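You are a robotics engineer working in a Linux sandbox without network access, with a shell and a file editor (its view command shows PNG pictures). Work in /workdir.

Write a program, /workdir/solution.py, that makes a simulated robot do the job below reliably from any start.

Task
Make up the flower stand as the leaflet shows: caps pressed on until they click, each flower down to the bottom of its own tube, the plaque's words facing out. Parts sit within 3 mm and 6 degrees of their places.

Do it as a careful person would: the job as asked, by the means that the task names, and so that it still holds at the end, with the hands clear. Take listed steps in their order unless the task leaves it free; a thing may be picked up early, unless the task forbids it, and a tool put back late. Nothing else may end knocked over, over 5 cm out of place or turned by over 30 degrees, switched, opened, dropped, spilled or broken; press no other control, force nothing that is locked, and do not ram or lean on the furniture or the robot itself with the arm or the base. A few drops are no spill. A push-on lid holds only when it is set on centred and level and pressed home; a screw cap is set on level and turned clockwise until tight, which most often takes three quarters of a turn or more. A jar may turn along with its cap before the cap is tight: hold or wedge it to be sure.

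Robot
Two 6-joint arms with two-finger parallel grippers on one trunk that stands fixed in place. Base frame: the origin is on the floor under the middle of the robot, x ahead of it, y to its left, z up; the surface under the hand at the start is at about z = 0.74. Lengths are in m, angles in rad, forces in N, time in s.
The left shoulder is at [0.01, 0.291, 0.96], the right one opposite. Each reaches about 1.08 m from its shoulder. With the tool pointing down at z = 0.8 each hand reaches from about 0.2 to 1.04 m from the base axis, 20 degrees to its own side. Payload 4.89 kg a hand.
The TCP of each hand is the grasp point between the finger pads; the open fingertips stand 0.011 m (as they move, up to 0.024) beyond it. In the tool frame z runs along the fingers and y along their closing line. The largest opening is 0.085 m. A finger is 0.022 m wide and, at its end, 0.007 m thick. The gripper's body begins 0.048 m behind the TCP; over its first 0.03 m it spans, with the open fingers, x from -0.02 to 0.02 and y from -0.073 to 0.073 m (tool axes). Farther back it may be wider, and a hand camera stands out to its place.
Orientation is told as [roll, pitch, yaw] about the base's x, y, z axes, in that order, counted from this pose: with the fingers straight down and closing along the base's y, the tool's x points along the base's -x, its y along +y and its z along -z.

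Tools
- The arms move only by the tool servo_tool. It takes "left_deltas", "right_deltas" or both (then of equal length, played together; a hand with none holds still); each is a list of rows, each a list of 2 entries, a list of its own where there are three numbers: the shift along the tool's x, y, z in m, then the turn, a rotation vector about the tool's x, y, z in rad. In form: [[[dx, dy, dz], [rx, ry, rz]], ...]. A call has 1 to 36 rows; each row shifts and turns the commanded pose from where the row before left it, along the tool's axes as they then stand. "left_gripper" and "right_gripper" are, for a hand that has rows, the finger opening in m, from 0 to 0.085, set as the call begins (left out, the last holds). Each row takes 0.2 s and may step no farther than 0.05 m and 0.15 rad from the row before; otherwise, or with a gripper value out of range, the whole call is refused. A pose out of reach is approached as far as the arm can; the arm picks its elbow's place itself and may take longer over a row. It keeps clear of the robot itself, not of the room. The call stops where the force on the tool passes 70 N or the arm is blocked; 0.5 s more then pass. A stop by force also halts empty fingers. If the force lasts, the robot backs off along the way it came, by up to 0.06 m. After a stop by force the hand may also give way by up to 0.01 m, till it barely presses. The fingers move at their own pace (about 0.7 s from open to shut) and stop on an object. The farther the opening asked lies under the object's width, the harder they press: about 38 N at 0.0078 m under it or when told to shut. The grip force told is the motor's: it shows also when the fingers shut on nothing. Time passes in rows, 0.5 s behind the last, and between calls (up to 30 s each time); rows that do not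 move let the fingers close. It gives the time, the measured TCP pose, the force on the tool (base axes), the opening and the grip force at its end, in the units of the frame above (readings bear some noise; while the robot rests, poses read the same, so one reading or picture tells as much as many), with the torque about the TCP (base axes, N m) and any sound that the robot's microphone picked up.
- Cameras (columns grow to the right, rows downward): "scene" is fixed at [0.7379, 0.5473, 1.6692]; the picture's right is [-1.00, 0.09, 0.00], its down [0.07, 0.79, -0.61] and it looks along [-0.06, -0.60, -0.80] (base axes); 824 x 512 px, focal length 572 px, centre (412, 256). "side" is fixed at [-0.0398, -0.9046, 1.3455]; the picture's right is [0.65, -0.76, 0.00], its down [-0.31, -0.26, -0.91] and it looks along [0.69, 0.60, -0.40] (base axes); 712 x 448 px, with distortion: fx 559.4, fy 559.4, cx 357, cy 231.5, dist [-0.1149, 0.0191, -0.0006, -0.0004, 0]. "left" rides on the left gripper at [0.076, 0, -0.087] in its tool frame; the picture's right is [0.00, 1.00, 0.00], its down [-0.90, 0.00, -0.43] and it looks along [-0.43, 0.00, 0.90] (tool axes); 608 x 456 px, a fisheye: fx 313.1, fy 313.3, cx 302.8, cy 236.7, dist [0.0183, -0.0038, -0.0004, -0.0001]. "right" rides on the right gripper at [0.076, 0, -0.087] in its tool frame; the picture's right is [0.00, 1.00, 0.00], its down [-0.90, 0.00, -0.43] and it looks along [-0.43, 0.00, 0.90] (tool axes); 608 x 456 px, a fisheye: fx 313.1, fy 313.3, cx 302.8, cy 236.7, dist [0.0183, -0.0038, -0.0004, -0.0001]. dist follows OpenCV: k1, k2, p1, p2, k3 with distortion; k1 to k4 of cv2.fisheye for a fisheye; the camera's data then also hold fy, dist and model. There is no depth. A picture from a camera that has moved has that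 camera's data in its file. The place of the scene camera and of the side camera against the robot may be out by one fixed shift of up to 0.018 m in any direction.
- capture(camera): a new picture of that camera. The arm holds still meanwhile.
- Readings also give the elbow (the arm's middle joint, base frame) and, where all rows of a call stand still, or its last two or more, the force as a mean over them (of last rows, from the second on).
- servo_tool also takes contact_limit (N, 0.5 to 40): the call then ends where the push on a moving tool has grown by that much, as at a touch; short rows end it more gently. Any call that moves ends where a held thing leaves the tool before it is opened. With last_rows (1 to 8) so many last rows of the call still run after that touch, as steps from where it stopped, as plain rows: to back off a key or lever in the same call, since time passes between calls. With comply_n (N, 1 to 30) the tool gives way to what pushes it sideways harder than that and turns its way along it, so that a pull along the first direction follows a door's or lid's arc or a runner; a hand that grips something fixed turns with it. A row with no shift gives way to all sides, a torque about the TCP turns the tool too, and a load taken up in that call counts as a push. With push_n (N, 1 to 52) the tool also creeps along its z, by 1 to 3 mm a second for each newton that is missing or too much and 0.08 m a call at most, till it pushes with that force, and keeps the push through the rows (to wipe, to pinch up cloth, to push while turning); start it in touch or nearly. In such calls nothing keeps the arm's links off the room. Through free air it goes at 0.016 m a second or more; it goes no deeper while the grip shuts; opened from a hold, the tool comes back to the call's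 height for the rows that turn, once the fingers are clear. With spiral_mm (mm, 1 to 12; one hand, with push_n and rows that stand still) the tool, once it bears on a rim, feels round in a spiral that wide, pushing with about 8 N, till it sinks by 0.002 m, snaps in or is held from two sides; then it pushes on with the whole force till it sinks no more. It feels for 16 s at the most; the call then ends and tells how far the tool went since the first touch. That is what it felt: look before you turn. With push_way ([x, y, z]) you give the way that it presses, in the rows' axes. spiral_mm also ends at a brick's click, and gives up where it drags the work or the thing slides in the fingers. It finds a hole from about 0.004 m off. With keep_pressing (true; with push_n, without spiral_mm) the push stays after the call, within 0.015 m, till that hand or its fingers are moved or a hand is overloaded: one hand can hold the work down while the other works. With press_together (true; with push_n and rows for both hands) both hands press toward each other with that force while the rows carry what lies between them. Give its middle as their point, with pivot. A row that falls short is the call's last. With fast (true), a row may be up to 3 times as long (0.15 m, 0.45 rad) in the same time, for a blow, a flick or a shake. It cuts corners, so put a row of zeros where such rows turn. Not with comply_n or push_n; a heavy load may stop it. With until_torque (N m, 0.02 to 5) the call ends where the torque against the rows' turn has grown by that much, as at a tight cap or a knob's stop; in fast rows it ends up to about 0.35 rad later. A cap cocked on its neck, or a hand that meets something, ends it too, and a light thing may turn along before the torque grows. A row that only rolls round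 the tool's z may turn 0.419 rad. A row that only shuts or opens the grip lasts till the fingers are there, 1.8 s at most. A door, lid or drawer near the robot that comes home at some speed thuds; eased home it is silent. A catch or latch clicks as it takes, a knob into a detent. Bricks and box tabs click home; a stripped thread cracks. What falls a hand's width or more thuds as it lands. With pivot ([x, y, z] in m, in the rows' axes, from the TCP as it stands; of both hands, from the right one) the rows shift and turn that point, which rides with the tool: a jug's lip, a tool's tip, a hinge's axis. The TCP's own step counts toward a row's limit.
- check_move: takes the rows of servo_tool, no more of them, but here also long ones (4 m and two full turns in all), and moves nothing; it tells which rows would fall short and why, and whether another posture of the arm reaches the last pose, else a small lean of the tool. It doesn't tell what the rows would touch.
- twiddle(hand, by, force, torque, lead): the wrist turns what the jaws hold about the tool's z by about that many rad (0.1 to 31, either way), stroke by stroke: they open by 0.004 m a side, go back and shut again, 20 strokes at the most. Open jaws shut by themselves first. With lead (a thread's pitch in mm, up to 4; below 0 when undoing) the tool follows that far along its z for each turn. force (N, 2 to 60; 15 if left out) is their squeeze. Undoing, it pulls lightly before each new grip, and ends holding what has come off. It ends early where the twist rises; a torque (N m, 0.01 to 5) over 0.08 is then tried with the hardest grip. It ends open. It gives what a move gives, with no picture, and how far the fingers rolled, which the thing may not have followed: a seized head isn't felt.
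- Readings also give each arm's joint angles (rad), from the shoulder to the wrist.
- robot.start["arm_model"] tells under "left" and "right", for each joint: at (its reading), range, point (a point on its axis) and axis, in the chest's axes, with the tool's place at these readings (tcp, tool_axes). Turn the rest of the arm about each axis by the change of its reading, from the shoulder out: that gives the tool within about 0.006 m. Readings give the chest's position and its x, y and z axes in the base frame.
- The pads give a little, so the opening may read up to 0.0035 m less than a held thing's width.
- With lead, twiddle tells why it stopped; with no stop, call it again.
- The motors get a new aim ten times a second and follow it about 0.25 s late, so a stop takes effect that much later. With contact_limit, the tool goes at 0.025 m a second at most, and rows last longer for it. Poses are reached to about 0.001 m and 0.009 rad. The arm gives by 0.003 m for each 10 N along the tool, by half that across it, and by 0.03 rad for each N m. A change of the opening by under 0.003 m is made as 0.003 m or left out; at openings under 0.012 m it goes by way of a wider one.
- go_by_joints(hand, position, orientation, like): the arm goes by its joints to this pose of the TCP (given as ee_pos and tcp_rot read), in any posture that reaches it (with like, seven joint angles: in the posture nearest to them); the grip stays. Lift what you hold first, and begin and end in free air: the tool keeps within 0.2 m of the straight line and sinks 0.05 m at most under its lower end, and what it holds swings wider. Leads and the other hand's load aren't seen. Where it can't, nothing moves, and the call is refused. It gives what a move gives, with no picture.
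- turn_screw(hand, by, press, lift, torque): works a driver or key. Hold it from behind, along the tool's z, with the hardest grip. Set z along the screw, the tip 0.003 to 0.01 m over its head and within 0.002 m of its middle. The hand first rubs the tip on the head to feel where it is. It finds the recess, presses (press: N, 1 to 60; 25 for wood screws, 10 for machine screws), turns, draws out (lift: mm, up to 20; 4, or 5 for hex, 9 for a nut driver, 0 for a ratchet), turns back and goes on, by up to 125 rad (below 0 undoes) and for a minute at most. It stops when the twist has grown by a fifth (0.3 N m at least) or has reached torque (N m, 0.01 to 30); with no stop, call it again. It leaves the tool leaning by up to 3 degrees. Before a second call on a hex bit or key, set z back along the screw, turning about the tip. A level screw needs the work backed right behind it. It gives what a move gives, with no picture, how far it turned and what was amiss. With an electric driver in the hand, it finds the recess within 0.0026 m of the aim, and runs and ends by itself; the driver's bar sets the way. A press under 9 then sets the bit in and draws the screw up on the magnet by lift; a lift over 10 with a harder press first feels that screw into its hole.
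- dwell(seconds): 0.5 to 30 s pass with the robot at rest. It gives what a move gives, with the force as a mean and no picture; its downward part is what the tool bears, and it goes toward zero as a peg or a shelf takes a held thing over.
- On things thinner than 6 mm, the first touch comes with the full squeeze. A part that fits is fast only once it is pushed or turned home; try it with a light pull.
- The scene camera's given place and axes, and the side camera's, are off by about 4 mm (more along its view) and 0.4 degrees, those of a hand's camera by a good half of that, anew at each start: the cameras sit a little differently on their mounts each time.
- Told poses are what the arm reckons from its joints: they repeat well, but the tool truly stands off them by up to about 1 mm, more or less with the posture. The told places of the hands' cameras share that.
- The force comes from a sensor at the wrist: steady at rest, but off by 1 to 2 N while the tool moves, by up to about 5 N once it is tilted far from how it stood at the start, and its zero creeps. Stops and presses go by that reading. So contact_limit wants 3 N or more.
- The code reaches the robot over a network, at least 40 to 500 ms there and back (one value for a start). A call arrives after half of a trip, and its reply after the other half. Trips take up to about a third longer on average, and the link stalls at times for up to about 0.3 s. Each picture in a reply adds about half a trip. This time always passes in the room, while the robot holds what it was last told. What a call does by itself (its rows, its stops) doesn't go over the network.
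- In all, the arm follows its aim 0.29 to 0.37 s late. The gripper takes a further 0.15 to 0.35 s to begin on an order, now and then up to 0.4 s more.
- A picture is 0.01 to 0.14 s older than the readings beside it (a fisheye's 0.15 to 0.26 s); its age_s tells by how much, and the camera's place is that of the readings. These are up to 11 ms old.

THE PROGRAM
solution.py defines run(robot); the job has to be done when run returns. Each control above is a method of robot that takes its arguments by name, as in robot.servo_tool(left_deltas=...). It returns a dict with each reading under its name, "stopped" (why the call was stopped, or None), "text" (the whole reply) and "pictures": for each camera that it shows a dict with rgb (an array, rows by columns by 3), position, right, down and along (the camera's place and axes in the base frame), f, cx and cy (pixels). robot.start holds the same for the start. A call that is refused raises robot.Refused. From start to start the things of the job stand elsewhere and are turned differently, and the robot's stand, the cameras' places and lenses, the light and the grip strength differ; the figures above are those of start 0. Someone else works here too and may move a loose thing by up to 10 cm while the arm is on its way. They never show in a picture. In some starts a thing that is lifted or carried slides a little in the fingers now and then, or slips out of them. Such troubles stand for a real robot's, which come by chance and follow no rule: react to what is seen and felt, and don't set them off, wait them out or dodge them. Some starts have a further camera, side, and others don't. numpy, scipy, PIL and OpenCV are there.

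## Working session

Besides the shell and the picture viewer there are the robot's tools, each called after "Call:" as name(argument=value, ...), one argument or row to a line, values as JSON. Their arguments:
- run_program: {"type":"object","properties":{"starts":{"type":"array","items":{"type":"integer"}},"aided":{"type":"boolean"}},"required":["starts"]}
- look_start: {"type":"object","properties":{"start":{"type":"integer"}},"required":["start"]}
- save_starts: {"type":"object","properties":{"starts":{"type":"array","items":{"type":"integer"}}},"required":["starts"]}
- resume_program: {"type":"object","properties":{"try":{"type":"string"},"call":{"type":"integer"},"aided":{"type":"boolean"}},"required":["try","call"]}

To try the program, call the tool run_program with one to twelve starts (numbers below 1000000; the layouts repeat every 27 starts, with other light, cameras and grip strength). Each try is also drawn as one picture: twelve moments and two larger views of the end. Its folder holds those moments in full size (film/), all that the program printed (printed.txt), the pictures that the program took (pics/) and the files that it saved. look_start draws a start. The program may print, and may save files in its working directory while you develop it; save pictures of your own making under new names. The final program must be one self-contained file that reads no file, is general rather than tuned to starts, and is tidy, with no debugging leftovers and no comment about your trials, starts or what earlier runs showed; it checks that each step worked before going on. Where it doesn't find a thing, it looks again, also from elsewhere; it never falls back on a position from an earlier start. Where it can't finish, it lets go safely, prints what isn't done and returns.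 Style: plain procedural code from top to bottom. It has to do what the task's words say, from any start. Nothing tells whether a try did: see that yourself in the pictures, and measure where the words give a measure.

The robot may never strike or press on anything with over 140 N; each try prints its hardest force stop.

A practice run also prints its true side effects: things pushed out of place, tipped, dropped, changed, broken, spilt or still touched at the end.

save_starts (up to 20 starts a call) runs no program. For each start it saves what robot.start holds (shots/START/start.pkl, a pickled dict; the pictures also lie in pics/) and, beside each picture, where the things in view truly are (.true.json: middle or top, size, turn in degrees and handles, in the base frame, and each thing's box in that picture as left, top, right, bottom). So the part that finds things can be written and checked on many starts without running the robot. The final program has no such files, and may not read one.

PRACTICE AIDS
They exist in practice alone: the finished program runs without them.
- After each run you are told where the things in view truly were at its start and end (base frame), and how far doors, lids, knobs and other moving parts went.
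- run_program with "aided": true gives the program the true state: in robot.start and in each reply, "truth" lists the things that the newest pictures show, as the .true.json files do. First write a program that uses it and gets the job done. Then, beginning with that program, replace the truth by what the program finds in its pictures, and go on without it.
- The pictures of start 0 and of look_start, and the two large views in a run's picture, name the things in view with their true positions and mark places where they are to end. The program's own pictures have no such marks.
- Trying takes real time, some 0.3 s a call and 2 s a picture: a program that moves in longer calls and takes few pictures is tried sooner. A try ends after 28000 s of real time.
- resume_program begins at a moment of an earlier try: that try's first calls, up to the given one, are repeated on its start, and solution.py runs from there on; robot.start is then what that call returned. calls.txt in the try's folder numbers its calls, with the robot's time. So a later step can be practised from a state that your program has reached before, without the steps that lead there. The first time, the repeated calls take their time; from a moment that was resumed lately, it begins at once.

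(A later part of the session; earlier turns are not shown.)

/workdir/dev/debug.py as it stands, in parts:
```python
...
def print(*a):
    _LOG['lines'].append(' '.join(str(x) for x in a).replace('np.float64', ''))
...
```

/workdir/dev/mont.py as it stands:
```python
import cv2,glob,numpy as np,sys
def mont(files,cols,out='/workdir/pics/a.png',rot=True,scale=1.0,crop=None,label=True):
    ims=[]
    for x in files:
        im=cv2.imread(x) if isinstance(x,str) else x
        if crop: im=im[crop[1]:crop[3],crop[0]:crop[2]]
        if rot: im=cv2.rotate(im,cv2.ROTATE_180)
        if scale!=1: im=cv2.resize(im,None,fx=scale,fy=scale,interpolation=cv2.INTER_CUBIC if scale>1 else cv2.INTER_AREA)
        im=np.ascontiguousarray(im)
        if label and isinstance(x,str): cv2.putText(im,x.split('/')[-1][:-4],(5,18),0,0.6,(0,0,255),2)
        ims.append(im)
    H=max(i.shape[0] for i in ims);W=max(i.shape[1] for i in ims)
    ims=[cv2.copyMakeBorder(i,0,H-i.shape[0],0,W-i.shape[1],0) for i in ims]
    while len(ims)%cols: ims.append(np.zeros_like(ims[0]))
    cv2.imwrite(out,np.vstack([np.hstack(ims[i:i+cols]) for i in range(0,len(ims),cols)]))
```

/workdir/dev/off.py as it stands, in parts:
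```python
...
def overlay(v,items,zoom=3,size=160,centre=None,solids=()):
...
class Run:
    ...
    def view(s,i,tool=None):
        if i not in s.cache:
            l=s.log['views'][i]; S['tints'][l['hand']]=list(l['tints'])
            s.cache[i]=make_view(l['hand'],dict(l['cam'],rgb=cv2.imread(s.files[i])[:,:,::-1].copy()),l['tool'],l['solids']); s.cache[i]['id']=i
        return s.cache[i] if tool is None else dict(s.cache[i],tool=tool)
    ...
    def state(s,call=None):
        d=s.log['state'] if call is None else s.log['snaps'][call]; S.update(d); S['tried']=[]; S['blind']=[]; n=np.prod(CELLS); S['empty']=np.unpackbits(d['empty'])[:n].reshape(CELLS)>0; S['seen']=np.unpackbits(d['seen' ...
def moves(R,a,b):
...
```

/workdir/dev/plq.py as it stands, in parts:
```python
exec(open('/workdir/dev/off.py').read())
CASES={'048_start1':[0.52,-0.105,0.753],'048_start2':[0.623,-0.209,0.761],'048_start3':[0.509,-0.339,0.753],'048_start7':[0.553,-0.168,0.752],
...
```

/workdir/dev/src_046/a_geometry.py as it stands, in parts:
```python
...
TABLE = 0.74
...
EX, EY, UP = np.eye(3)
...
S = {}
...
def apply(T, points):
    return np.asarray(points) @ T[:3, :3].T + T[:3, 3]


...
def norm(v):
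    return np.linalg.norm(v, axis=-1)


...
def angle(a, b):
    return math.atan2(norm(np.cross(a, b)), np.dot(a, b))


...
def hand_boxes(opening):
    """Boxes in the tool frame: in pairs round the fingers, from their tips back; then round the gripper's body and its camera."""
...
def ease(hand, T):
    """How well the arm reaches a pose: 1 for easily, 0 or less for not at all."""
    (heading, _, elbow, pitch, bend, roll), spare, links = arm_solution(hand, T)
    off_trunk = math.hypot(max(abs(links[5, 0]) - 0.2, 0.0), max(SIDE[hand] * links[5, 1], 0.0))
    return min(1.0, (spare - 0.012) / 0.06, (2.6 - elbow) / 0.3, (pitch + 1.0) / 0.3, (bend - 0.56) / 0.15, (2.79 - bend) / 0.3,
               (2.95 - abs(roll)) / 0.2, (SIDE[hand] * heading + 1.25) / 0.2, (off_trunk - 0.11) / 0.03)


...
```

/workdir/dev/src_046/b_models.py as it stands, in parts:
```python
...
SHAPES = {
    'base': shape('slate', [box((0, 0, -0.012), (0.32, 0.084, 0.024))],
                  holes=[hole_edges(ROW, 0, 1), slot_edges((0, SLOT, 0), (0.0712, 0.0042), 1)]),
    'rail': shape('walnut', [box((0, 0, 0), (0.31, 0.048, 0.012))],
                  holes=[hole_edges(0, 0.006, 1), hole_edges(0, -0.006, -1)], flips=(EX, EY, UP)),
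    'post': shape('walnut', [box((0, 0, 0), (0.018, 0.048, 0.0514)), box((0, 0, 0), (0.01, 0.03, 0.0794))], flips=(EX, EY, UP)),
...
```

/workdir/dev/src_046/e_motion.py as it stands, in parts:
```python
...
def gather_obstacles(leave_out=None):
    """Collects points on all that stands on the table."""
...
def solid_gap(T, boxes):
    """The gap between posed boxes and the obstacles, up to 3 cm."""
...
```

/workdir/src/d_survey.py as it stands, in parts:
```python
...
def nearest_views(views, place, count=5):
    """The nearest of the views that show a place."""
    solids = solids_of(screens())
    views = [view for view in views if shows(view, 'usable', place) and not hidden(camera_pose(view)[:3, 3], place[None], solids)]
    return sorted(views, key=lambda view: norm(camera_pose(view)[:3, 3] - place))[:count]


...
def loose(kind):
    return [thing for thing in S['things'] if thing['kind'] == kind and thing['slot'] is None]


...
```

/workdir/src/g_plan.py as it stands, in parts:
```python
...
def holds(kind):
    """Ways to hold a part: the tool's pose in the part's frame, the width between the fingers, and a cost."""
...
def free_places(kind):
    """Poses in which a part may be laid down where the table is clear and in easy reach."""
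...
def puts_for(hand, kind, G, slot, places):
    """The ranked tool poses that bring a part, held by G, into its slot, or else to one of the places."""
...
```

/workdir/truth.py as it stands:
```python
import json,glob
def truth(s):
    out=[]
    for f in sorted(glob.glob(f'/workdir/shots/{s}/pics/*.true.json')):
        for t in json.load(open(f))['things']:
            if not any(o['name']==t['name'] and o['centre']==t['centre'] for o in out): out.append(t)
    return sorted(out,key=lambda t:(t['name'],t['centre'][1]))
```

Call:
run_program(
  starts=[119,146,149,176,54,59,71,74,78,79,80,70],
)

```text
start 119: the program ran to its end; ended at 2547 s after 1186 calls; force stops 0; side effects: none; picture: runs/049_start119/film.png
truly, at the start (base frame, m): slate stand base middle [0.743, 0.016, 0.752], turned -91.0 degrees; stand post middle [0.472, 0.104, 0.78], turned -51.0 degrees; stand post middle [0.869, 0.001, 0.78], turned 17.0 degrees; top rail middle [0.628, 0.017, 0.746], turned -90.0 degrees; water tube middle [0.909, 0.414, 0.805], turned -90.0 degrees; short rose middle [1.025, -0.363, 0.752], turned -146.0 degrees; water tube middle [0.909, 0.354, 0.805], turned -90.0 degrees; short daisy middle [0.946, -0.317, 0.836], turned -69.0 degrees; water tube middle [0.908, 0.294, 0.805], turned -90.0 degrees; short gerbera middle [0.73, -0.4, 0.755], turned -70.0 degrees; water tube middle [0.908, 0.234, 0.805], turned -90.0 degrees; short carnation middle [1.106, -0.082, 0.755], turned 139.0 degrees; gift plaque middle [0.764, -0.216, 0.772], turned -94.0 degrees; tube cap middle [0.69, 0.41, 0.747], turned -23.0 degrees; tube cap middle [0.733, 0.465, 0.747], turned 88.0 degrees; tube cap middle [0.746, 0.545, 0.747], turned -35.0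 degrees
truly, at the end (base frame, m): slate stand base middle [0.743, 0.015, 0.752], turned -91.0 degrees; stand post middle [0.748, -0.122, 0.79], turned -91.0 degrees; stand post middle [0.755, 0.152, 0.79], turned 89.0 degrees; top rail middle [0.752, 0.015, 0.822], turned -91.0 degrees; water tube middle [0.753, 0.109, 0.805], turned -158.0 degrees; short rose middle [0.753, 0.109, 0.845], turned 136.0 degrees; water tube middle [0.752, 0.046, 0.805], turned -152.0 degrees; short daisy middle [0.75, 0.045, 0.851], turned 79.0 degrees; water tube middle [0.751, -0.017, 0.805], turned -151.0 degrees; short gerbera middle [0.751, -0.018, 0.832], turned 171.0 degrees; water tube middle [0.749, -0.078, 0.805], turned -121.0 degrees; short carnation middle [0.748, -0.078, 0.862], turned 60.0 degrees; gift plaque middle [0.713, 0.016, 0.774], turned -91.0 degrees; tube cap middle [0.752, 0.046, 0.861], turned -38.0 degrees; tube cap middle [0.753, 0.109, 0.861], turned 70.0 degrees; tube cap middle [0.751, -0.017, 0.861], turned -94.0 degrees
placed 16 cpu 272 MB 415 | TROUBLE stopped in row 10 (left hand): the held thing left the tool | TROUBLE the gerbera is not where it was seen | TROUBLE the rose is not where it was seen | TROUBLE stopped in row 3 (right hand): the held thing left the tool 1.5

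start 146: the program ran to its end; ended at 3038 s after 1821 calls; force stops 0; side effects: none; picture: runs/049_start146/film.png
truly, at the start (base frame, m): slate stand base middle [0.743, 0.016, 0.752], turned -91.0 degrees; stand post middle [0.472, 0.104, 0.78], turned -51.0 degrees; stand post middle [0.869, 0.001, 0.78], turned 17.0 degrees; top rail middle [0.628, 0.017, 0.746], turned -90.0 degrees; water tube middle [0.909, 0.414, 0.805], turned -90.0 degrees; short rose middle [1.025, -0.363, 0.752], turned -146.0 degrees; water tube middle [0.909, 0.354, 0.805], turned -90.0 degrees; short daisy middle [0.946, -0.317, 0.836], turned -69.0 degrees; water tube middle [0.908, 0.294, 0.805], turned -90.0 degrees; short gerbera middle [0.73, -0.4, 0.755], turned -70.0 degrees; water tube middle [0.908, 0.234, 0.805], turned -90.0 degrees; short carnation middle [1.106, -0.082, 0.755], turned 139.0 degrees; gift plaque middle [0.764, -0.216, 0.772], turned -94.0 degrees; tube cap middle [0.69, 0.41, 0.747], turned -23.0 degrees; tube cap middle [0.733, 0.465, 0.747], turned 88.0 degrees; tube cap middle [0.746, 0.545, 0.747], turned -35.0 degrees
truly, at the end (base frame, m): slate stand base middle [0.743, 0.016, 0.752], turned -91.0 degrees; stand post middle [0.755, 0.152, 0.79], turned -91.0 degrees; stand post middle [0.748, -0.122, 0.79], turned 89.0 degrees; top rail middle [0.752, 0.015, 0.822], turned -91.0 degrees; water tube middle [0.751, 0.046, 0.805], turned -122.0 degrees; short rose middle [1.025, -0.363, 0.752], turned -146.0 degrees; water tube middle [0.753, 0.108, 0.805], turned -153.0 degrees; short daisy middle [0.946, -0.317, 0.836], turned -69.0 degrees; water tube middle [0.751, -0.015, 0.805], turned -154.0 degrees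; short gerbera middle [0.73, -0.4, 0.755], turned -70.0 degrees; water tube middle [0.75, -0.078, 0.805], turned 89.0 degrees; short carnation middle [1.106, -0.082, 0.755], turned 139.0 degrees; gift plaque middle [0.713, 0.017, 0.774], turned -91.0 degrees; tube cap middle [0.751, 0.046, 0.861], turned -37.0 degrees; tube cap middle [0.753, 0.108, 0.861], turned 56.0 degrees; tube cap middle [0.751, -0.015, 0.861], turned -110.0 degrees
placed 11 cpu 318 MB 428 | TROUBLE the cap does not go in | TROUBLE the cap does not go in | TROUBLE the cap does not go in | TROUBLE the cap does not go in | TROUBLE the cap does not go in | TROUBLE the cap does not go in | TROUBLE the cap does not go in | Not done: cap, gerbera, rose, daisy, carnation

start 149: the program ran to its end; ended at 2003 s after 1197 calls; force stops 0; side effects: none; picture: runs/049_start149/film.png
truly, at the start (base frame, m): slate stand base middle [0.7, -0.098, 0.752], turned -93.0 degrees; stand post middle [0.857, 0.392, 0.78], turned -86.0 degrees; stand post middle [0.829, -0.067, 0.78], turned -151.0 degrees; top rail middle [0.576, -0.012, 0.746], turned -92.0 degrees; water tube middle [0.827, 0.324, 0.805], turned -84.0 degrees; short rose middle [0.72, -0.453, 0.752], turned 36.0 degrees; water tube middle [0.832, 0.264, 0.805], turned -84.0 degrees; short daisy middle [0.688, -0.631, 0.754], turned 61.0 degrees; water tube middle [0.838, 0.204, 0.805], turned -84.0 degrees; short gerbera middle [0.574, -0.432, 0.755], turned -62.0 degrees; water tube middle [0.844, 0.145, 0.805], turned -84.0 degrees; short carnation middle [1.08, -0.227, 0.834], turned -53.0 degrees; gift plaque middle [0.564, -0.248, 0.772], turned -95.0 degrees; tube cap middle [0.916, 0.244, 0.747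], turned -16.0 degrees; tube cap middle [0.62, 0.233, 0.747], turned 36.0 degrees; tube cap middle [0.466, 0.166, 0.747], turned -71.0 degrees
truly, at the end (base frame, m): slate stand base middle [0.7, -0.098, 0.752], turned -93.0 degrees; stand post middle [0.701, -0.235, 0.79], turned -93.0 degrees; stand post middle [0.716, 0.039, 0.79], turned -93.0 degrees; top rail middle [0.709, -0.098, 0.822], turned -93.0 degrees; water tube middle [0.704, -0.191, 0.805], turned -132.0 degrees; short rose middle [0.713, -0.007, 0.845], turned 74.0 degrees; water tube middle [0.707, -0.129, 0.805], turned -89.0 degrees; short daisy middle [0.709, -0.069, 0.851], turned 107.0 degrees; water tube middle [0.709, -0.067, 0.806], turned -89.0 degrees; short gerbera middle [0.705, -0.13, 0.832], turned -24.0 degrees; water tube middle [0.713, -0.006, 0.805], turned -74.0 degrees; short carnation middle [0.702, -0.193, 0.862], turned 72.0 degrees; gift plaque middle [0.671, -0.097, 0.774], turned -93.0 degrees; tube cap middle [0.704, -0.191, 0.861], turned -63.0 degrees; tube cap middle [0.709, -0.067, 0.861], turned 3.0 degrees; tube cap middle [0.713, -0.006, 0.861], turned -60.0 degrees
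placed 16 cpu 269 MB 423 | TROUBLE the cap is not where it was seen | TROUBLE the carnation is not in the fingers | TROUBLE stopped in row 9 (right hand): the held thing left the tool 0.8

start 176: the program ran to its end; ended at 1741 s after 951 calls; force stops 0; side effects: none; picture: runs/049_start176/film.png
truly, at the start (base frame, m): slate stand base middle [0.7, -0.097, 0.752], turned -93.0 degrees; stand post middle [0.857, 0.392, 0.78], turned -86.0 degrees; stand post middle [0.829, -0.067, 0.78], turned -151.0 degrees; top rail middle [0.576, -0.012, 0.746], turned -92.0 degrees; water tube middle [0.826, 0.324, 0.805], turned -84.0 degrees; short rose middle [0.72, -0.453, 0.752], turned 36.0 degrees; water tube middle [0.832, 0.264, 0.805], turned -84.0 degrees; short daisy middle [0.688, -0.63, 0.754], turned 61.0 degrees; water tube middle [0.838, 0.205, 0.805], turned -84.0 degrees; short gerbera middle [0.574, -0.432, 0.755], turned -62.0 degrees; water tube middle [0.844, 0.145, 0.805], turned -84.0 degrees; short carnation middle [1.081, -0.227, 0.834], turned -53.0 degrees; gift plaque middle [0.564, -0.247, 0.772], turned -95.0 degrees; tube cap middle [0.916, 0.244, 0.747], turned -16.0 degrees; tube cap middle [0.62, 0.234, 0.747], turned 36.0 degrees; tube cap middle [0.466, 0.166, 0.747], turned -71.0 degrees
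truly, at the end (base frame, m): slate stand base middle [0.7, -0.097, 0.752], turned -93.0 degrees; stand post middle [0.701, -0.235, 0.79], turned -93.0 degrees; stand post middle [0.716, 0.039, 0.79], turned -93.0 degrees; top rail middle [0.709, -0.098, 0.822], turned -93.0 degrees; water tube middle [0.704, -0.191, 0.805], turned -131.0 degrees; short rose middle [0.714, -0.005, 0.845], turned 75.0 degrees; water tube middle [0.707, -0.129, 0.805], turned -89.0 degrees; short daisy middle [0.708, -0.069, 0.851], turned 103.0 degrees; water tube middle [0.709, -0.067, 0.806], turned -88.0 degrees; short gerbera middle [0.705, -0.129, 0.832], turned -18.0 degrees; water tube middle [0.714, -0.005, 0.805], turned -74.0 degrees; short carnation middle [0.706, -0.19, 0.862], turned -113.0 degrees; gift plaque middle [0.67, -0.096, 0.774], turned -93.0 degrees; tube cap middle [0.704, -0.191, 0.861], turned -48.0 degrees; tube cap middle [0.707, -0.129, 0.861], turned 2.0 degrees; tube cap middle [0.714, -0.005, 0.861], turned -60.0 degrees
placed 16 cpu 199 MB 430 | TROUBLE stopped in row 10 (right hand): the held thing left the tool

start 54: the program ran to its end; ended at 1353 s after 821 calls; force stops 0; side effects: none; picture: runs/049_start54/film.png
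truly, at the start (base frame, m): slate stand base middle [0.731, -0.155, 0.752], turned -90.0 degrees; stand post middle [0.855, -0.09, 0.78], turned -75.0 degrees; stand post middle [0.663, 0.185, 0.78], turned -109.0 degrees; top rail middle [0.537, -0.114, 0.746], turned -86.0 degrees; water tube middle [0.843, 0.27, 0.805], turned -90.0 degrees; short rose middle [0.853, -0.656, 0.752], turned -93.0 degrees; water tube middle [0.843, 0.21, 0.805], turned -90.0 degrees; short daisy middle [0.651, -0.535, 0.764], turned -14.0 degrees; water tube middle [0.843, 0.15, 0.805], turned -90.0 degrees; short gerbera middle [0.913, -0.165, 0.756], turned -172.0 degrees; water tube middle [0.843, 0.09, 0.805], turned -90.0 degrees; short carnation middle [0.643, -0.268, 0.754], turned 172.0 degrees; gift plaque middle [0.704, -0.414, 0.772], turned -117.0 degrees; tube cap middle [0.612, 0.115, 0.747], turned 71.0 degrees; tube cap middle [0.628, -0.109, 0.747], turned 3.0 degrees; tube cap middle [0.842, 0.014, 0.747], turned 0.0 degrees
truly, at the end (base frame, m): slate stand base middle [0.731, -0.155, 0.752], turned -90.0 degrees; stand post middle [0.741, -0.292, 0.79], turned -90.0 degrees; stand post middle [0.738, -0.018, 0.79], turned -90.0 degrees; top rail middle [0.74, -0.155, 0.822], turned -90.0 degrees; water tube middle [0.74, -0.187, 0.805], turned -110.0 degrees; short rose middle [0.739, -0.062, 0.845], turned 94.0 degrees; water tube middle [0.74, -0.248, 0.805], turned -150.0 degrees; short daisy middle [0.739, -0.126, 0.851], turned 105.0 degrees; water tube middle [0.738, -0.062, 0.805], turned -74.0 degrees; short gerbera middle [0.738, -0.186, 0.832], turned 122.0 degrees; water tube middle [0.739, -0.124, 0.806], turned -102.0 degrees; short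 carnation middle [0.741, -0.25, 0.862], turned 169.0 degrees; gift plaque middle [0.701, -0.156, 0.774], turned -89.0 degrees; tube cap middle [0.738, -0.062, 0.861], turned 54.0 degrees; tube cap middle [0.739, -0.124, 0.861], turned -42.0 degrees; tube cap middle [0.74, -0.248, 0.861], turned 90.0 degrees
placed 16 cpu 179 MB 364 | TROUBLE the cap is not where it was seen | TROUBLE stopped in row 2 (right hand): the held thing left the tool

start 59: the program ran to its end; ended at 2442 s after 1143 calls; force stops 0; side effects: none; picture: runs/049_start59/film.png
truly, at the start (base frame, m): slate stand base middle [0.774, -0.077, 0.752], turned -92.0 degrees; stand post middle [0.863, -0.002, 0.78], turned -143.0 degrees; stand post middle [0.717, 0.309, 0.78], turned 74.0 degrees; top rail middle [0.652, -0.007, 0.746], turned 89.0 degrees; water tube middle [0.882, 0.282, 0.805], turned -86.0 degrees; short rose middle [0.595, -0.237, 0.752], turned 102.0 degrees; water tube middle [0.886, 0.223, 0.805], turned -86.0 degrees; short daisy middle [0.935, -0.498, 0.754], turned 6.0 degrees; water tube middle [0.89, 0.163, 0.805], turned -86.0 degrees; short gerbera middle [0.848, -0.078, 0.754], turned 7.0 degrees; water tube middle [0.894, 0.103, 0.805], turned -86.0 degrees; short carnation middle [0.988, -0.108, 0.799], turned 173.0 degrees; gift plaque middle [0.727, -0.376, 0.772], turned -81.0 degrees; tube cap middle [0.72, 0.124, 0.747], turned -137.0 degrees; tube cap middle [0.573, 0.143, 0.747], turned 174.0 degrees; tube cap middle [0.793, 0.308, 0.747], turned 138.0 degrees
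truly, at the end (base frame, m): slate stand base middle [0.774, -0.077, 0.752], turned -92.0 degrees; stand post middle [0.777, -0.214, 0.79], turned -92.0 degrees; stand post middle [0.787, 0.06, 0.79], turned 88.0 degrees; top rail middle [0.782, -0.078, 0.822], turned 88.0 degrees; water tube middle [0.784, -0.046, 0.806], turned -90.0 degrees; short rose middle [0.595, -0.237, 0.752], turned 102.0 degrees; water tube middle [0.786, 0.016, 0.805], turned -75.0 degrees; short daisy middle [0.935, -0.498, 0.754], turned 6.0 degrees; water tube middle [0.78, -0.109, 0.816], turned -58.0 degrees; short gerbera middle [0.452, -0.006, 0.754], turned 125.0 degrees; water tube middle [0.779, -0.17, 0.806], turned -141.0 degrees; short carnation middle [0.988, -0.108, 0.799], turned 173.0 degrees; gift plaque middle [0.744, -0.076, 0.774], turned -92.0 degrees; tube cap middle [0.784, -0.046, 0.861], turned -80.0 degrees; tube cap middle [0.786, 0.016, 0.861], turned 104.0 degrees; tube cap middle [0.793, 0.308, 0.747], turned 138.0 degrees
placed 10 cpu 281 MB 422 | TROUBLE the right hand met something | TROUBLE the left hand met something | TROUBLE the left hand met something | TROUBLE the left hand met something | TROUBLE the left hand met something | TROUBLE the left hand met something | TROUBLE the left hand met something | TROUBLE the left hand met something | Not done: cap, cap, gerbera, rose, daisy, carnation

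start 71: the program ran to its end; ended at 1649 s after 897 calls; force stops 0; side effects: none; picture: runs/049_start71/film.png
truly, at the start (base frame, m): slate stand base middle [0.67, -0.145, 0.752], turned -94.0 degrees; stand post middle [0.545, 0.393, 0.78], turned -61.0 degrees; stand post middle [0.774, 0.04, 0.78], turned 79.0 degrees; top rail middle [0.573, -0.113, 0.746], turned -89.0 degrees; water tube middle [0.805, 0.312, 0.805], turned -94.0 degrees; short rose middle [0.667, -0.576, 0.752], turned 31.0 degrees; water tube middle [0.8, 0.252, 0.805], turned -94.0 degrees; short daisy middle [0.821, -0.645, 0.754], turned 134.0 degrees; water tube middle [0.796, 0.193, 0.805], turned -94.0 degrees; short gerbera middle [0.835, -0.42, 0.818], turned -113.0 degrees; water tube middle [0.791, 0.133, 0.805], turned -94.0 degrees; short carnation middle [0.871, -0.393, 0.755], turned -8.0 degrees; gift plaque middle [0.551, -0.433, 0.772], turned -124.0 degrees; tube cap middle [0.799, -0.153, 0.747], turned -128.0 degrees; tube cap middle [0.768, -0.071, 0.747], turned -68.0 degrees; tube cap middle [0.704, 0.306, 0.747], turned -152.0 degrees
truly, at the end (base frame, m): slate stand base middle [0.67, -0.145, 0.752], turned -94.0 degrees; stand post middle [0.667, -0.283, 0.79], turned -94.0 degrees; stand post middle [0.688, -0.009, 0.79], turned 85.0 degrees; top rail middle [0.678, -0.146, 0.822], turned -94.0 degrees; water tube middle [0.67, -0.24, 0.805], turned 171.0 degrees; short rose middle [0.686, -0.053, 0.845], turned 87.0 degrees; water tube middle [0.675, -0.177, 0.805], turned -146.0 degrees; short daisy middle [0.678, -0.116, 0.851], turned 96.0 degrees; water tube middle [0.679, -0.115, 0.805], turned -159.0 degrees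; short gerbera middle [0.674, -0.176, 0.832], turned 30.0 degrees; water tube middle [0.685, -0.053, 0.805], turned -83.0 degrees; short carnation middle [0.671, -0.242, 0.862], turned 155.0 degrees; gift plaque middle [0.64, -0.143, 0.774], turned -95.0 degrees; tube cap middle [0.675, -0.177, 0.861], turned 177.0 degrees; tube cap middle [0.67, -0.24, 0.861], turned 139.0 degrees; tube cap middle [0.685, -0.053, 0.861], turned 121.0 degrees
placed 16 cpu 184 MB 379 | TROUBLE stopped in row 13 (right hand): the held thing left the tool | TROUBLE stopped in row 7 (right hand): the held thing left the tool | TROUBLE stopped in row 7 (right hand): the held thing left the tool

start 74: the program ran to its end; ended at 1376 s after 805 calls; force stops 0; side effects: none; picture: runs/049_start74/film.png
truly, at the start (base frame, m): slate stand base middle [0.722, -0.023, 0.752], turned -93.0 degrees; stand post middle [0.529, 0.199, 0.78], turned -19.0 degrees; stand post middle [0.718, 0.404, 0.78], turned 78.0 degrees; top rail middle [0.586, -0.072, 0.746], turned -94.0 degrees; water tube middle [0.844, 0.382, 0.805], turned -94.0 degrees; short rose middle [0.849, -0.051, 0.775], turned -79.0 degrees; water tube middle [0.839, 0.322, 0.805], turned -94.0 degrees; short daisy middle [0.79, -0.551, 0.754], turned -124.0 degrees; water tube middle [0.835, 0.263, 0.805], turned -94.0 degrees; short gerbera middle [0.568, -0.275, 0.755], turned -97.0 degrees; water tube middle [0.83, 0.203, 0.805], turned -94.0 degrees; short carnation middle [0.817, -0.158, 0.754], turned 129.0 degrees; gift plaque middle [0.726, -0.322, 0.772], turned -63.0 degrees; tube cap middle [0.671, 0.299, 0.747], turned -36.0 degrees; tube cap middle [0.647, 0.431, 0.747], turned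 18.0 degrees; tube cap middle [0.974, 0.26, 0.747], turned -100.0 degrees
truly, at the end (base frame, m): slate stand base middle [0.722, -0.023, 0.752], turned -93.0 degrees; stand post middle [0.722, -0.16, 0.79], turned -93.0 degrees; stand post middle [0.738, 0.113, 0.79], turned 87.0 degrees; top rail middle [0.73, -0.023, 0.822], turned 87.0 degrees; water tube middle [0.731, 0.008, 0.805], turned -113.0 degrees; short rose middle [0.734, 0.069, 0.845], turned -59.0 degrees; water tube middle [0.735, 0.07, 0.805], turned -143.0 degrees; short daisy middle [0.729, 0.008, 0.851], turned 96.0 degrees; water tube middle [0.728, -0.054, 0.805], turned -142.0 degrees; short gerbera middle [0.728, -0.056, 0.832], turned 40.0 degrees; water tube middle [0.723, -0.116, 0.805], turned -128.0 degrees; short carnation middle [0.725, -0.118, 0.862], turned 179.0 degrees; gift plaque middle [0.692, -0.021, 0.774], turned -93.0 degrees; tube cap middle [0.735, 0.07, 0.861], turned -39.0 degrees; tube cap middle [0.731, 0.008, 0.861], turned -48.0 degrees; tube cap middle [0.723, -0.116, 0.861], turned -116.0 degrees
placed 16 cpu 152 MB 361 | TROUBLE stopped in row 5 (right hand): the held thing left the tool

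start 78: the program ran to its end; ended at 1848 s after 1001 calls; force stops 0; side effects: none; picture: runs/049_start78/film.png
truly, at the start (base frame, m): slate stand base middle [0.713, 0.037, 0.752], turned -88.0 degrees; stand post middle [0.67, 0.476, 0.78], turned 133.0 degrees; stand post middle [0.615, 0.357, 0.78], turned 95.0 degrees; top rail middle [0.55, -0.097, 0.746], turned -109.0 degrees; water tube middle [0.858, 0.414, 0.805], turned -91.0 degrees; short rose middle [0.917, -0.327, 0.752], turned 38.0 degrees; water tube middle [0.857, 0.354, 0.805], turned -91.0 degrees; short daisy middle [0.672, -0.399, 0.754], turned -77.0 degrees; water tube middle [0.856, 0.294, 0.805], turned -91.0 degrees; short gerbera middle [0.713, -0.517, 0.755], turned -6.0 degrees; water tube middle [0.855, 0.234, 0.805], turned -91.0 degrees; short carnation middle [1.044, -0.172, 0.756], turned -131.0 degrees; gift plaque middle [0.684, -0.238, 0.772], turned -103.0 degrees; tube cap middle [0.67, 0.259, 0.747], turned -180.0 degrees; tube cap middle [0.789, 0.44, 0.747], turned -171.0 degrees; tube cap middle [0.603, 0.27, 0.747], turned -58.0 degrees
truly, at the end (base frame, m): slate stand base middle [0.713, 0.037, 0.752], turned -88.0 degrees; stand post middle [0.726, -0.1, 0.79], turned 92.0 degrees; stand post middle [0.717, 0.174, 0.79], turned 92.0 degrees; top rail middle [0.721, 0.037, 0.822], turned -88.0 degrees; water tube middle [0.719, 0.129, 0.805], turned -155.0 degrees; short rose middle [0.717, 0.13, 0.845], turned -136.0 degrees; water tube middle [0.72, 0.068, 0.805], turned -150.0 degrees; short daisy middle [0.721, 0.068, 0.851], turned -135.0 degrees; water tube middle [0.725, -0.056, 0.805], turned -119.0 degrees;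 short gerbera middle [0.723, 0.005, 0.832], turned 132.0 degrees; water tube middle [0.722, 0.006, 0.805], turned -68.0 degrees; short carnation middle [0.725, -0.055, 0.862], turned -13.0 degrees; gift plaque middle [0.684, 0.035, 0.774], turned -88.0 degrees; tube cap middle [0.722, 0.006, 0.861], turned 136.0 degrees; tube cap middle [0.72, 0.068, 0.861], turned 152.0 degrees; tube cap middle [0.719, 0.129, 0.861], turned -73.0 degrees
placed 16 cpu 205 MB 381 | TROUBLE stopped in row 5 (right hand): the held thing left the tool | TROUBLE stopped in row 6 (right hand): the held thing left the tool | TROUBLE the gerbera has left the fingers | TROUBLE stopped in row 4 (right hand): the held thing left the tool | TROUBLE stopped in row 7 (right hand): the held thing left the tool

start 79: the program ran to its end; ended at 1281 s after 760 calls; force stops 0; side effects: none; picture: runs/049_start79/film.png
truly, at the start (base frame, m): slate stand base middle [0.712, 0.041, 0.752], turned -91.0 degrees; stand post middle [0.834, 0.071, 0.78], turned -41.0 degrees; stand post middle [0.831, 0.502, 0.78], turned -34.0 degrees; top rail middle [0.561, -0.005, 0.746], turned 88.0 degrees; water tube middle [0.855, 0.406, 0.805], turned -97.0 degrees; short rose middle [0.918, -0.281, 0.752], turned 135.0 degrees; water tube middle [0.848, 0.346, 0.805], turned -97.0 degrees; short daisy middle [0.568, -0.304, 0.754], turned -111.0 degrees; water tube middle [0.841, 0.287, 0.805], turned -97.0 degrees; short gerbera middle [0.756, -0.262, 0.755], turned 54.0 degrees; water tube middle [0.833, 0.227, 0.805], turned -97.0 degrees; short carnation middle [0.799, -0.083, 0.775], turned 55.0 degrees; gift plaque middle [0.693, -0.269, 0.772], turned -90.0 degrees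; tube cap middle [0.666, 0.242, 0.747], turned -93.0 degrees; tube cap middle [0.595, 0.283, 0.747], turned 57.0 degrees; tube cap middle [0.723, 0.516, 0.747], turned -106.0 degrees
truly, at the end (base frame, m): slate stand base middle [0.712, 0.041, 0.752], turned -91.0 degrees; stand post middle [0.716, -0.096, 0.79], turned -91.0 degrees; stand post middle [0.724, 0.178, 0.79], turned -92.0 degrees; top rail middle [0.72, 0.041, 0.822], turned 88.0 degrees; water tube middle [0.722, 0.134, 0.805], turned -143.0 degrees; short rose middle [0.723, 0.135, 0.845], turned 135.0 degrees; water tube middle [0.72, 0.071, 0.806], turned -144.0 degrees; short daisy middle [0.719, 0.071, 0.851], turned 82.0 degrees; water tube middle [0.719, 0.011, 0.805], turned -141.0 degrees; short gerbera middle [0.718, 0.012, 0.832], turned 22.0 degrees; water tube middle [0.717, -0.052, 0.805], turned -129.0 degrees; short carnation middle [0.719, -0.054, 0.862], turned 166.0 degrees; gift plaque middle [0.682, 0.043, 0.774], turned -91.0 degrees; tube cap middle [0.717, -0.052, 0.861], turned -74.0 degrees; tube cap middle [0.722, 0.134, 0.861], turned 41.0 degrees; tube cap middle [0.719, 0.011, 0.861], turned -162.0 degrees
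placed 16 cpu 164 MB 324 |

start 80: the program ran to its end; ended at 1252 s after 779 calls; force stops 0; side effects: none; picture: runs/049_start80/film.png
truly, at the start (base frame, m): slate stand base middle [0.616, 0.051, 0.752], turned -90.0 degrees; stand post middle [0.694, -0.014, 0.757], turned 1.0 degrees; stand post middle [0.346, 0.072, 0.78], turned 161.0 degrees; top rail middle [0.476, -0.043, 0.746], turned 79.0 degrees; water tube middle [0.742, 0.408, 0.805], turned -92.0 degrees; short rose middle [0.799, -0.01, 0.807], turned -68.0 degrees; water tube middle [0.74, 0.348, 0.805], turned -92.0 degrees; short daisy middle [0.532, -0.498, 0.754], turned 85.0 degrees; water tube middle [0.738, 0.288, 0.805], turned -92.0 degrees; short gerbera middle [0.81, -0.322, 0.755], turned 69.0 degrees; water tube middle [0.736, 0.228, 0.805], turned -92.0 degrees; short carnation middle [0.496, -0.339, 0.754], turned 83.0 degrees; gift plaque middle [0.575, -0.206, 0.772], turned -94.0 degrees; tube cap middle [0.609, 0.44, 0.747], turned 30.0 degrees; tube cap middle [0.462, 0.227, 0.747], turned -163.0 degrees; tube cap middle [0.816, 0.275, 0.747], turned 148.0 degrees
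truly, at the end (base frame, m): slate stand base middle [0.616, 0.051, 0.752], turned -90.0 degrees; stand post middle [0.625, -0.086, 0.79], turned -90.0 degrees; stand post middle [0.623, 0.188, 0.79], turned -90.0 degrees; top rail middle [0.625, 0.05, 0.822], turned 90.0 degrees; water tube middle [0.623, 0.144, 0.805], turned -152.0 degrees; short rose middle [0.622, 0.145, 0.845], turned -107.0 degrees; water tube middle [0.624, 0.082, 0.805], turned -152.0 degrees; short daisy middle [0.623, 0.081, 0.851], turned 104.0 degrees; water tube middle [0.624, -0.042, 0.806], turned -124.0 degrees; short gerbera middle [0.625, 0.02, 0.832], turned 114.0 degrees; water tube middle [0.624, 0.02, 0.806], turned -74.0 degrees; short carnation middle [0.626, -0.045, 0.862], turned 168.0 degrees; gift plaque middle [0.586, 0.051, 0.774], turned -90.0 degrees; tube cap middle [0.623, 0.144, 0.861], turned 8.0 degrees; tube cap middle [0.624, 0.082, 0.861], turned -144.0 degrees; tube cap middle [0.624, -0.042, 0.861], turned 178.0 degrees
placed 16 cpu 163 MB 373 | TROUBLE the cap is not where it was seen

start 70: the program ran to its end; ended at 514 s after 291 calls; force stops 0; side effects: none; picture: runs/049_start70/film.png
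truly, at the start (base frame, m): slate stand base middle [0.508, 0.092, 0.752], turned 178.0 degrees; stand post middle [0.617, 0.199, 0.78], turned 112.0 degrees; stand post middle [0.772, 0.471, 0.78], turned 149.0 degrees; top rail middle [0.452, -0.128, 0.746], turned -96.0 degrees; water tube middle [0.719, 0.392, 0.805], turned -85.0 degrees; short rose middle [0.825, -0.341, 0.752], turned 151.0 degrees; water tube middle [0.724, 0.332, 0.805], turned -85.0 degrees; short daisy middle [0.546, -0.408, 0.754], turned -74.0 degrees; water tube middle [0.73, 0.273, 0.805], turned -85.0 degrees; short gerbera middle [0.709, -0.119, 0.755], turned 161.0 degrees; water tube middle [0.735, 0.213, 0.805], turned -85.0 degrees; short carnation middle [0.724, 0.063, 0.754], turned -10.0 degrees; gift plaque middle [0.55, -0.148, 0.772], turned -105.0 degrees; tube cap middle [0.549, 0.241, 0.747], turned -160.0 degrees; tube cap middle [0.552, 0.329, 0.747], turned 5.0 degrees; tube cap middle [0.479, 0.187, 0.747], turned 1.0 degrees
truly, at the end (base frame, m): slate stand base middle [0.508, 0.092, 0.752], turned 178.0 degrees; stand post middle [0.648, 0.215, 0.764], turned 112.0 degrees; stand post middle [0.644, 0.079, 0.79], turned -2.0 degrees; top rail middle [0.452, -0.128, 0.746], turned -96.0 degrees; water tube middle [0.719, 0.392, 0.805], turned -85.0 degrees; short rose middle [0.825, -0.341, 0.752], turned 151.0 degrees; water tube middle [0.725, 0.333, 0.805], turned -85.0 degrees; short daisy middle [0.546, -0.408, 0.754], turned -74.0 degrees; water tube middle [0.73, 0.273, 0.805], turned -85.0 degrees; short gerbera middle [0.709, -0.119, 0.755], turned 161.0 degrees; water tube middle [0.735, 0.213, 0.805], turned -85.0 degrees; short carnation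 middle [0.724, 0.063, 0.754], turned -10.0 degrees; gift plaque middle [0.55, -0.148, 0.772], turned -105.0 degrees; tube cap middle [0.532, 0.49, 0.747], turned -129.0 degrees; tube cap middle [0.552, 0.329, 0.747], turned 5.0 degrees; tube cap middle [0.479, 0.187, 0.747], turned 1.0 degrees
placed 1 cpu 148 MB 358 | TROUBLE stopped in row 5 (left hand): the held thing left the tool | TROUBLE stopped in row 8 (left hand): the held thing left the tool | TROUBLE no way to take hold of the post | TROUBLE no way to take hold of the post | TROUBLE no way to take hold of the post | TROUBLE no way to take hold of the post | TROUBLE no way to take hold of the post | Not done: post, plaque, rail, tube, tube, tube, tube, cap, cap, cap, cap, gerbera, rose, daisy, carnation
```

```bash
cd /workdir; for s in 70; do grep -v "  base \[" runs/049_start$s/log.txt | sed 's/  */ /g' | cut -c1-130 | head -90; done
```

```text
0 base found 0.81
1 base found 0.99
2 missing []
3 short 3.2 4 [-0.1, -0.1, -0.3]
4 base found 0.95
5 missing []
6 FILL 0 post call 42 t 78
7 look post 0.82 [ 0.7 17.8]
8 plan left 0.04 [0.772 0.47 0.808] 0 0.042 [0. 0. 1.]
9 there 84 0.92
10 grip 17.9 36.8
11 put 0 0
13 measure 0.89 [-0.3 -0.5 -6.6] [ 3.1 -1.5 -0.6]
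15 measure 0.88 [-0.1 -0.1 0.3] [ 0.8 0.2 -0.2]
16 lower True 0.9 [0.1, -0.1, 2.0] 17.9
18 seated [(0.9), (0.68), (0.6)] [-0.3 -0.1 0.5] 0.4
19 FILL 1 post call 81 t 169
20 look post 0.85 [0.8 9.6]
21 plan left 0.18 [0.617 0.198 0.803] 0 0.072 [0. 0. 1.]
22 there 97 0.89
23 grip 48.1 36.9
24 put 0 0
25 TROUBLE stopped in row 5 (left hand): the held thing left the tool
26 base found 0.96
27 missing []
28 FILL 1 post call 127 t 227
29 look post 0.83 [ 0.4 18.4]
30 plan left 0.2 [0.617 0.2 0.803] 0 0.072 [0. 0. 1.]
31 there 97 0.87
32 grip 48.1 37.1
33 TROUBLE stopped in row 8 (left hand): the held thing left the tool
34 short 5.4 5 [-1.2, -0.8, 0.0]
35 base found 0.95
36 missing []
37 FILL 1 post call 171 t 301
38 aside cap
39 look cap 0.92 [0.2 9.9]
40 plan left 0.0 [0.549 0.241 0.767] 1 0.055 [0. 0. 1.]
41 there 72 0.87
42 grip 17.7 37.0
43 put down [0.53 0.49 0.767] 0
44 TROUBLE no way to take hold of the post
45 base found 0.95
46 missing []
47 FILL 1 post call 217 t 377
48 TROUBLE no way to take hold of the post
49 short 3.7 7 [-0.1, -0.1, 0.2]
50 base found 0.94
51 missing []
52 FILL 1 post call 240 t 416
53 TROUBLE no way to take hold of the post
54 short 4.4 3 [-1.0, 0.3, 0.5]
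55 base found 0.97
56 missing []
57 FILL 1 post call 263 t 454
58 TROUBLE no way to take hold of the post
59 short 3.3 8 [-0.4, -0.1, 0.5]
60 base found 0.97
61 missing []
62 FILL 1 post call 286 t 493
63 TROUBLE no way to take hold of the post
64 short 3.2 7 [-1.0, 0.0, 0.2]
65 Not done: post, plaque, rail, tube, tube, tube, tube, cap, cap, cap, cap, gerbera, rose, daisy, carnation
```

View /workdir/runs/049_start70/film.png

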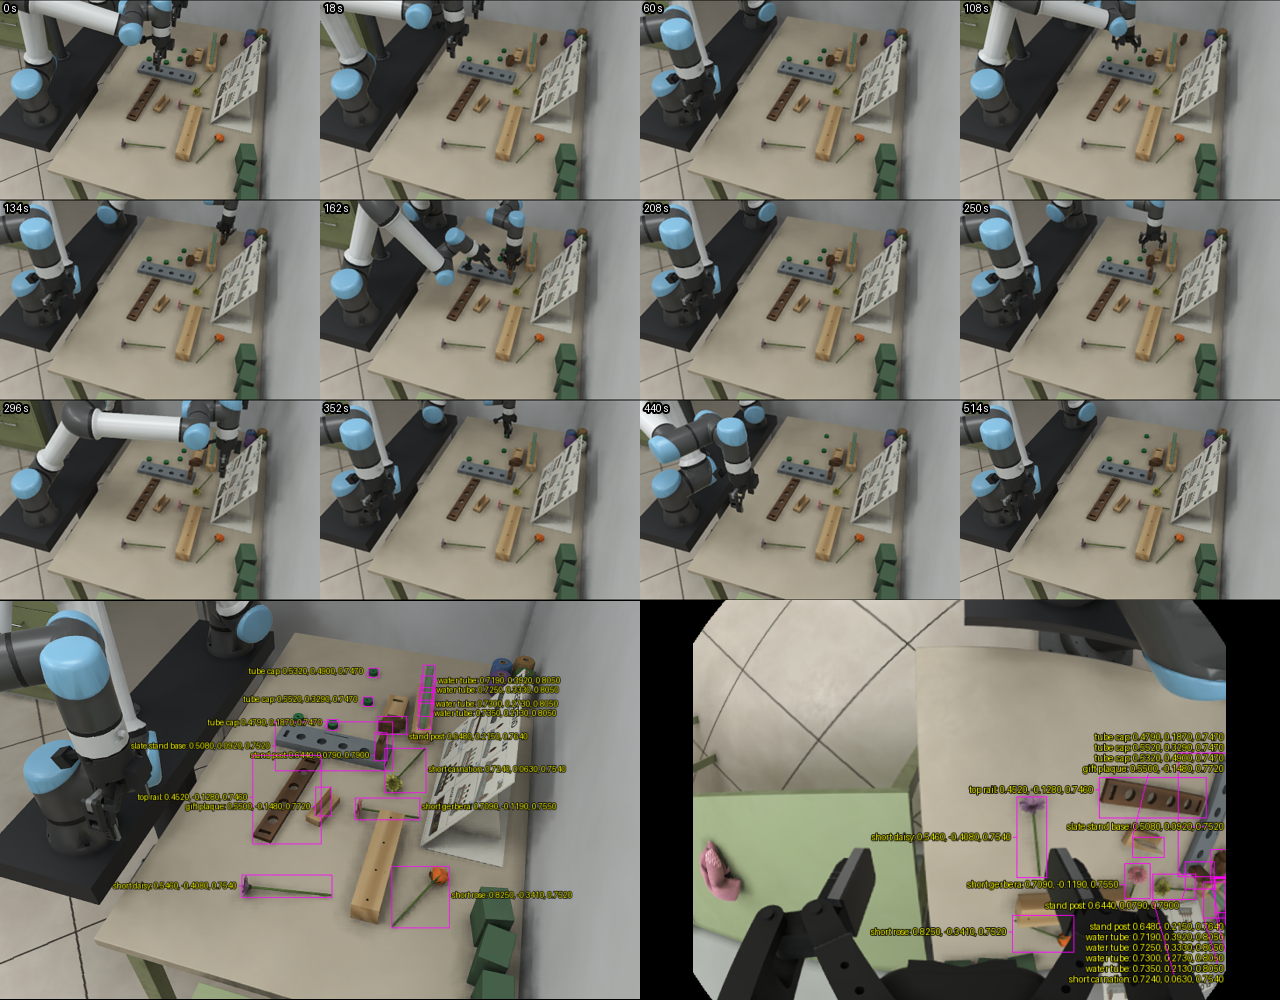

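```bash
cd /workdir; cat > /tmp/t.py <<'E'
exec(open('/workdir/dev/off.py').read())
R=Run('049_start70'); moves(R,24,25); moves(R,33,33)
R.state(286)
th=loose('post')[0]; print(th['T'].round(3))
V=[R.view(i) for i,v in enumerate(R.log['views']) if v['line'] in (59,60)]
near=nearest_views(V,th['T'][:3,3],3)
ims=[overlay(v,[('post',th['T'])],2.5,200) for v in near]
gather_obstacles(th)
P=S['obstacles'].data; c=th['T'][:3,3]; P=P[norm((P-c)[:,:2])<0.14]
im=np.zeros((500,500,3),np.uint8)
for p in P[np.argsort(P[:,2])]:
    q=((p-c)[:2]*1780+250).astype(int); cv2.circle(im,(int(500-q[1]),int(500-q[0])),4,cv2.applyColorMap(np.uint8([[min(255,(p[2]-TABLE)*2000)]]),cv2.COLORMAP_JET)[0,0].tolist(),-1)
for p in apply(th['T'],SHAPES['post']['skin']):
    q=((p-c)[:2]*1780+250).astype(int); cv2.circle(im,(int(500-q[1]),int(500-q[0])),1,(255,255,255),-1)
mont(ims+[im[::-1,::-1].copy()],4)
for G,width,cost in holds('post'):
    for T in th['T']@np.array(SHAPES['post']['alike'])@G:
        if T[2,2]<-0.4:
            print(width, round(np.degrees(angle(T[:3,2],-UP))), T[:3,3].round(3), [round(solid_gap(T,hand_boxes(width+w))*1e3,1) for w in (0.024,0.014,0.007)], round(ease('left',T),1), len(puts_for('left','post',G,None,free_places('post'))), len(puts_for('left','post',G,1,None)))
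E
python /tmp/t.py
```

```text
101 L24 l 10 [616.3 197.5 853. ] miss [-0.3 -0.4 -0.5] [-3. -1. -2.] F [-0.4, 0.3, -0.5] w48.1 {'contact_limit': 10} 
103 L25 l 23 [588.1 185.8 929.6] miss [217.9  97.2  80.6] [   2.  -10. 1008.] F [-0.8, 0.8, 0.3] w0.0  stopped in row 5 (left hand): the held thing left the tool; the commanded pose is now the measured one
146 L33 l 10 [618.4 200.5 847.3] miss [ 1.3  0.  -5.4] [ 8.  0. -1.] F [-3.1, -0.3, 13.0] w0.0 {'contact_limit': 10} stopped in row 8 (left hand): the held thing left the tool; the commanded pose is now the measured one
[[-0.39 -0.    0.92  0.65]
 [ 0.92 -0.01  0.39  0.21]
 [ 0.01  1.    0.01  0.76]
 [ 0.    0.    0.    1.  ]]
0.018 1 [0.66 0.22 0.78] [np.float64(-6.7), np.float64(-7.9), np.float64(-6.7)] 1.0 0 0
0.018 1 [0.64 0.21 0.78] [np.float64(-6.9), np.float64(-7.8), np.float64(-6.3)] 1.0 0 0
0.018 15 [0.66 0.22 0.78] [np.float64(-9.0), np.float64(-9.0), np.float64(-9.0)] 1.0 0 0
0.018 15 [0.63 0.21 0.78] [np.float64(-6.8), np.float64(-7.8), np.float64(-6.2)] 1.0 0 0
0.018 30 [0.67 0.22 0.78] [np.float64(-22.4), np.float64(-22.4), np.float64(-22.4)] 1.0 0 1
0.018 30 [0.63 0.21 0.78] [np.float64(-6.3), np.float64(-6.5), np.float64(-4.4)] 1.0 0 1
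0.018 45 [0.67 0.22 0.77] [np.float64(-29.0), np.float64(-29.0), np.float64(-29.0)] 1.0 24 1
0.018 45 [0.63 0.2  0.77] [np.float64(-6.1), np.float64(-5.9), np.float64(-4.4)] 1.0 24 1
0.018 60 [0.67 0.22 0.77] [np.float64(-24.9), np.float64(-24.9), np.float64(-24.9)] 0.9 24 2
0.018 60 [0.62 0.2  0.77] [np.float64(-6.9), np.float64(-5.9), np.float64(-4.3)] 1.0 24 2
0.018 60 [0.62 0.2  0.77] [np.float64(-10.2), np.float64(-10.2), np.float64(-10.2)] 1.0 28 2
0.018 60 [0.67 0.22 0.77] [np.float64(-24.9), np.float64(-24.9), np.float64(-24.9)] 0.1 28 2
0.018 45 [0.63 0.2  0.77] [np.float64(-6.1), np.float64(-5.9), np.float64(-4.4)] 1.0 28 1
0.018 45 [0.67 0.22 0.77] [np.float64(-29.0), np.float64(-29.0), np.float64(-29.0)] 0.5 28 1
0.018 30 [0.63 0.21 0.78] [np.float64(-6.3), np.float64(-6.5), np.float64(-4.4)] 1.0 0 1
0.018 30 [0.67 0.22 0.78] [np.float64(-22.4), np.float64(-22.4), np.float64(-22.4)] 0.9 0 1
0.018 15 [0.63 0.21 0.78] [np.float64(-6.8), np.float64(-7.8), np.float64(-6.2)] 1.0 0 0
0.018 15 [0.66 0.22 0.78] [np.float64(-13.9), np.float64(-13.9), np.float64(-13.9)] 1.0 0 0
0.018 1 [0.64 0.21 0.78] [np.float64(-6.9), np.float64(-7.8), np.float64(-6.3)] 1.0 0 0
0.018 1 [0.66 0.22 0.78] [np.float64(-13.6), np.float64(-13.6), np.float64(-13.6)] 1.0 0 0
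0.018 1 [0.66 0.22 0.78] [np.float64(-13.6), np.float64(-13.6), np.float64(-13.6)] 1.0 0 0
0.018 1 [0.64 0.21 0.78] [np.float64(-6.9), np.float64(-7.8), np.float64(-6.3)] 1.0 0 0
0.018 15 [0.66 0.22 0.78] [np.float64(-13.9), np.float64(-13.9), np.float64(-13.9)] 1.0 0 0
0.018 15 [0.63 0.21 0.78] [np.float64(-6.8), np.float64(-7.8), np.float64(-6.2)] 1.0 0 0
0.018 30 [0.67 0.22 0.78] [np.float64(-22.4), np.float64(-22.4), np.float64(-22.4)] 0.9 0 1
0.018 30 [0.63 0.21 0.78] [np.float64(-6.3), np.float64(-6.5), np.float64(-4.4)] 1.0 0 1
0.018 45 [0.67 0.22 0.77] [np.float64(-29.0), np.float64(-29.0), np.float64(-29.0)] 0.5 28 1
0.018 45 [0.63 0.2  0.77] [np.float64(-6.1), np.float64(-5.9), np.float64(-4.4)] 1.0 28 1
0.018 60 [0.67 0.22 0.77] [np.float64(-24.9), np.float64(-24.9), np.float64(-24.9)] 0.1 28 2
0.018 60 [0.62 0.2  0.77] [np.float64(-10.2), np.float64(-10.2), np.float64(-10.2)] 1.0 28 2
0.018 60 [0.62 0.2  0.77] [np.float64(-6.9), np.float64(-5.9), np.float64(-4.3)] 1.0 24 2
0.018 60 [0.67 0.22 0.77] [np.float64(-24.9), np.float64(-24.9), np.float64(-24.9)] 0.9 24 2
0.018 45 [0.63 0.2  0.77] [np.float64(-6.1), np.float64(-5.9), np.float64(-4.4)] 1.0 24 1
0.018 45 [0.67 0.22 0.77] [np.float64(-29.0), np.float64(-29.0), np.float64(-29.0)] 1.0 24 1
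0.018 30 [0.63 0.21 0.78] [np.float64(-6.3), np.float64(-6.5), np.float64(-4.4)] 1.0 0 1
0.018 30 [0.67 0.22 0.78] [np.float64(-22.4), np.float64(-22.4), np.float64(-22.4)] 1.0 0 1
0.018 15 [0.63 0.21 0.78] [np.float64(-6.8), np.float64(-7.8), np.float64(-6.2)] 1.0 0 0
0.018 15 [0.66 0.22 0.78] [np.float64(-9.0), np.float64(-9.0), np.float64(-9.0)] 1.0 0 0
0.018 1 [0.64 0.21 0.78] [np.float64(-6.9), np.float64(-7.8), np.float64(-6.3)] 1.0 0 0
0.018 1 [0.66 0.22 0.78] [np.float64(-6.7), np.float64(-7.9), np.float64(-6.7)] 1.0 0 0
```

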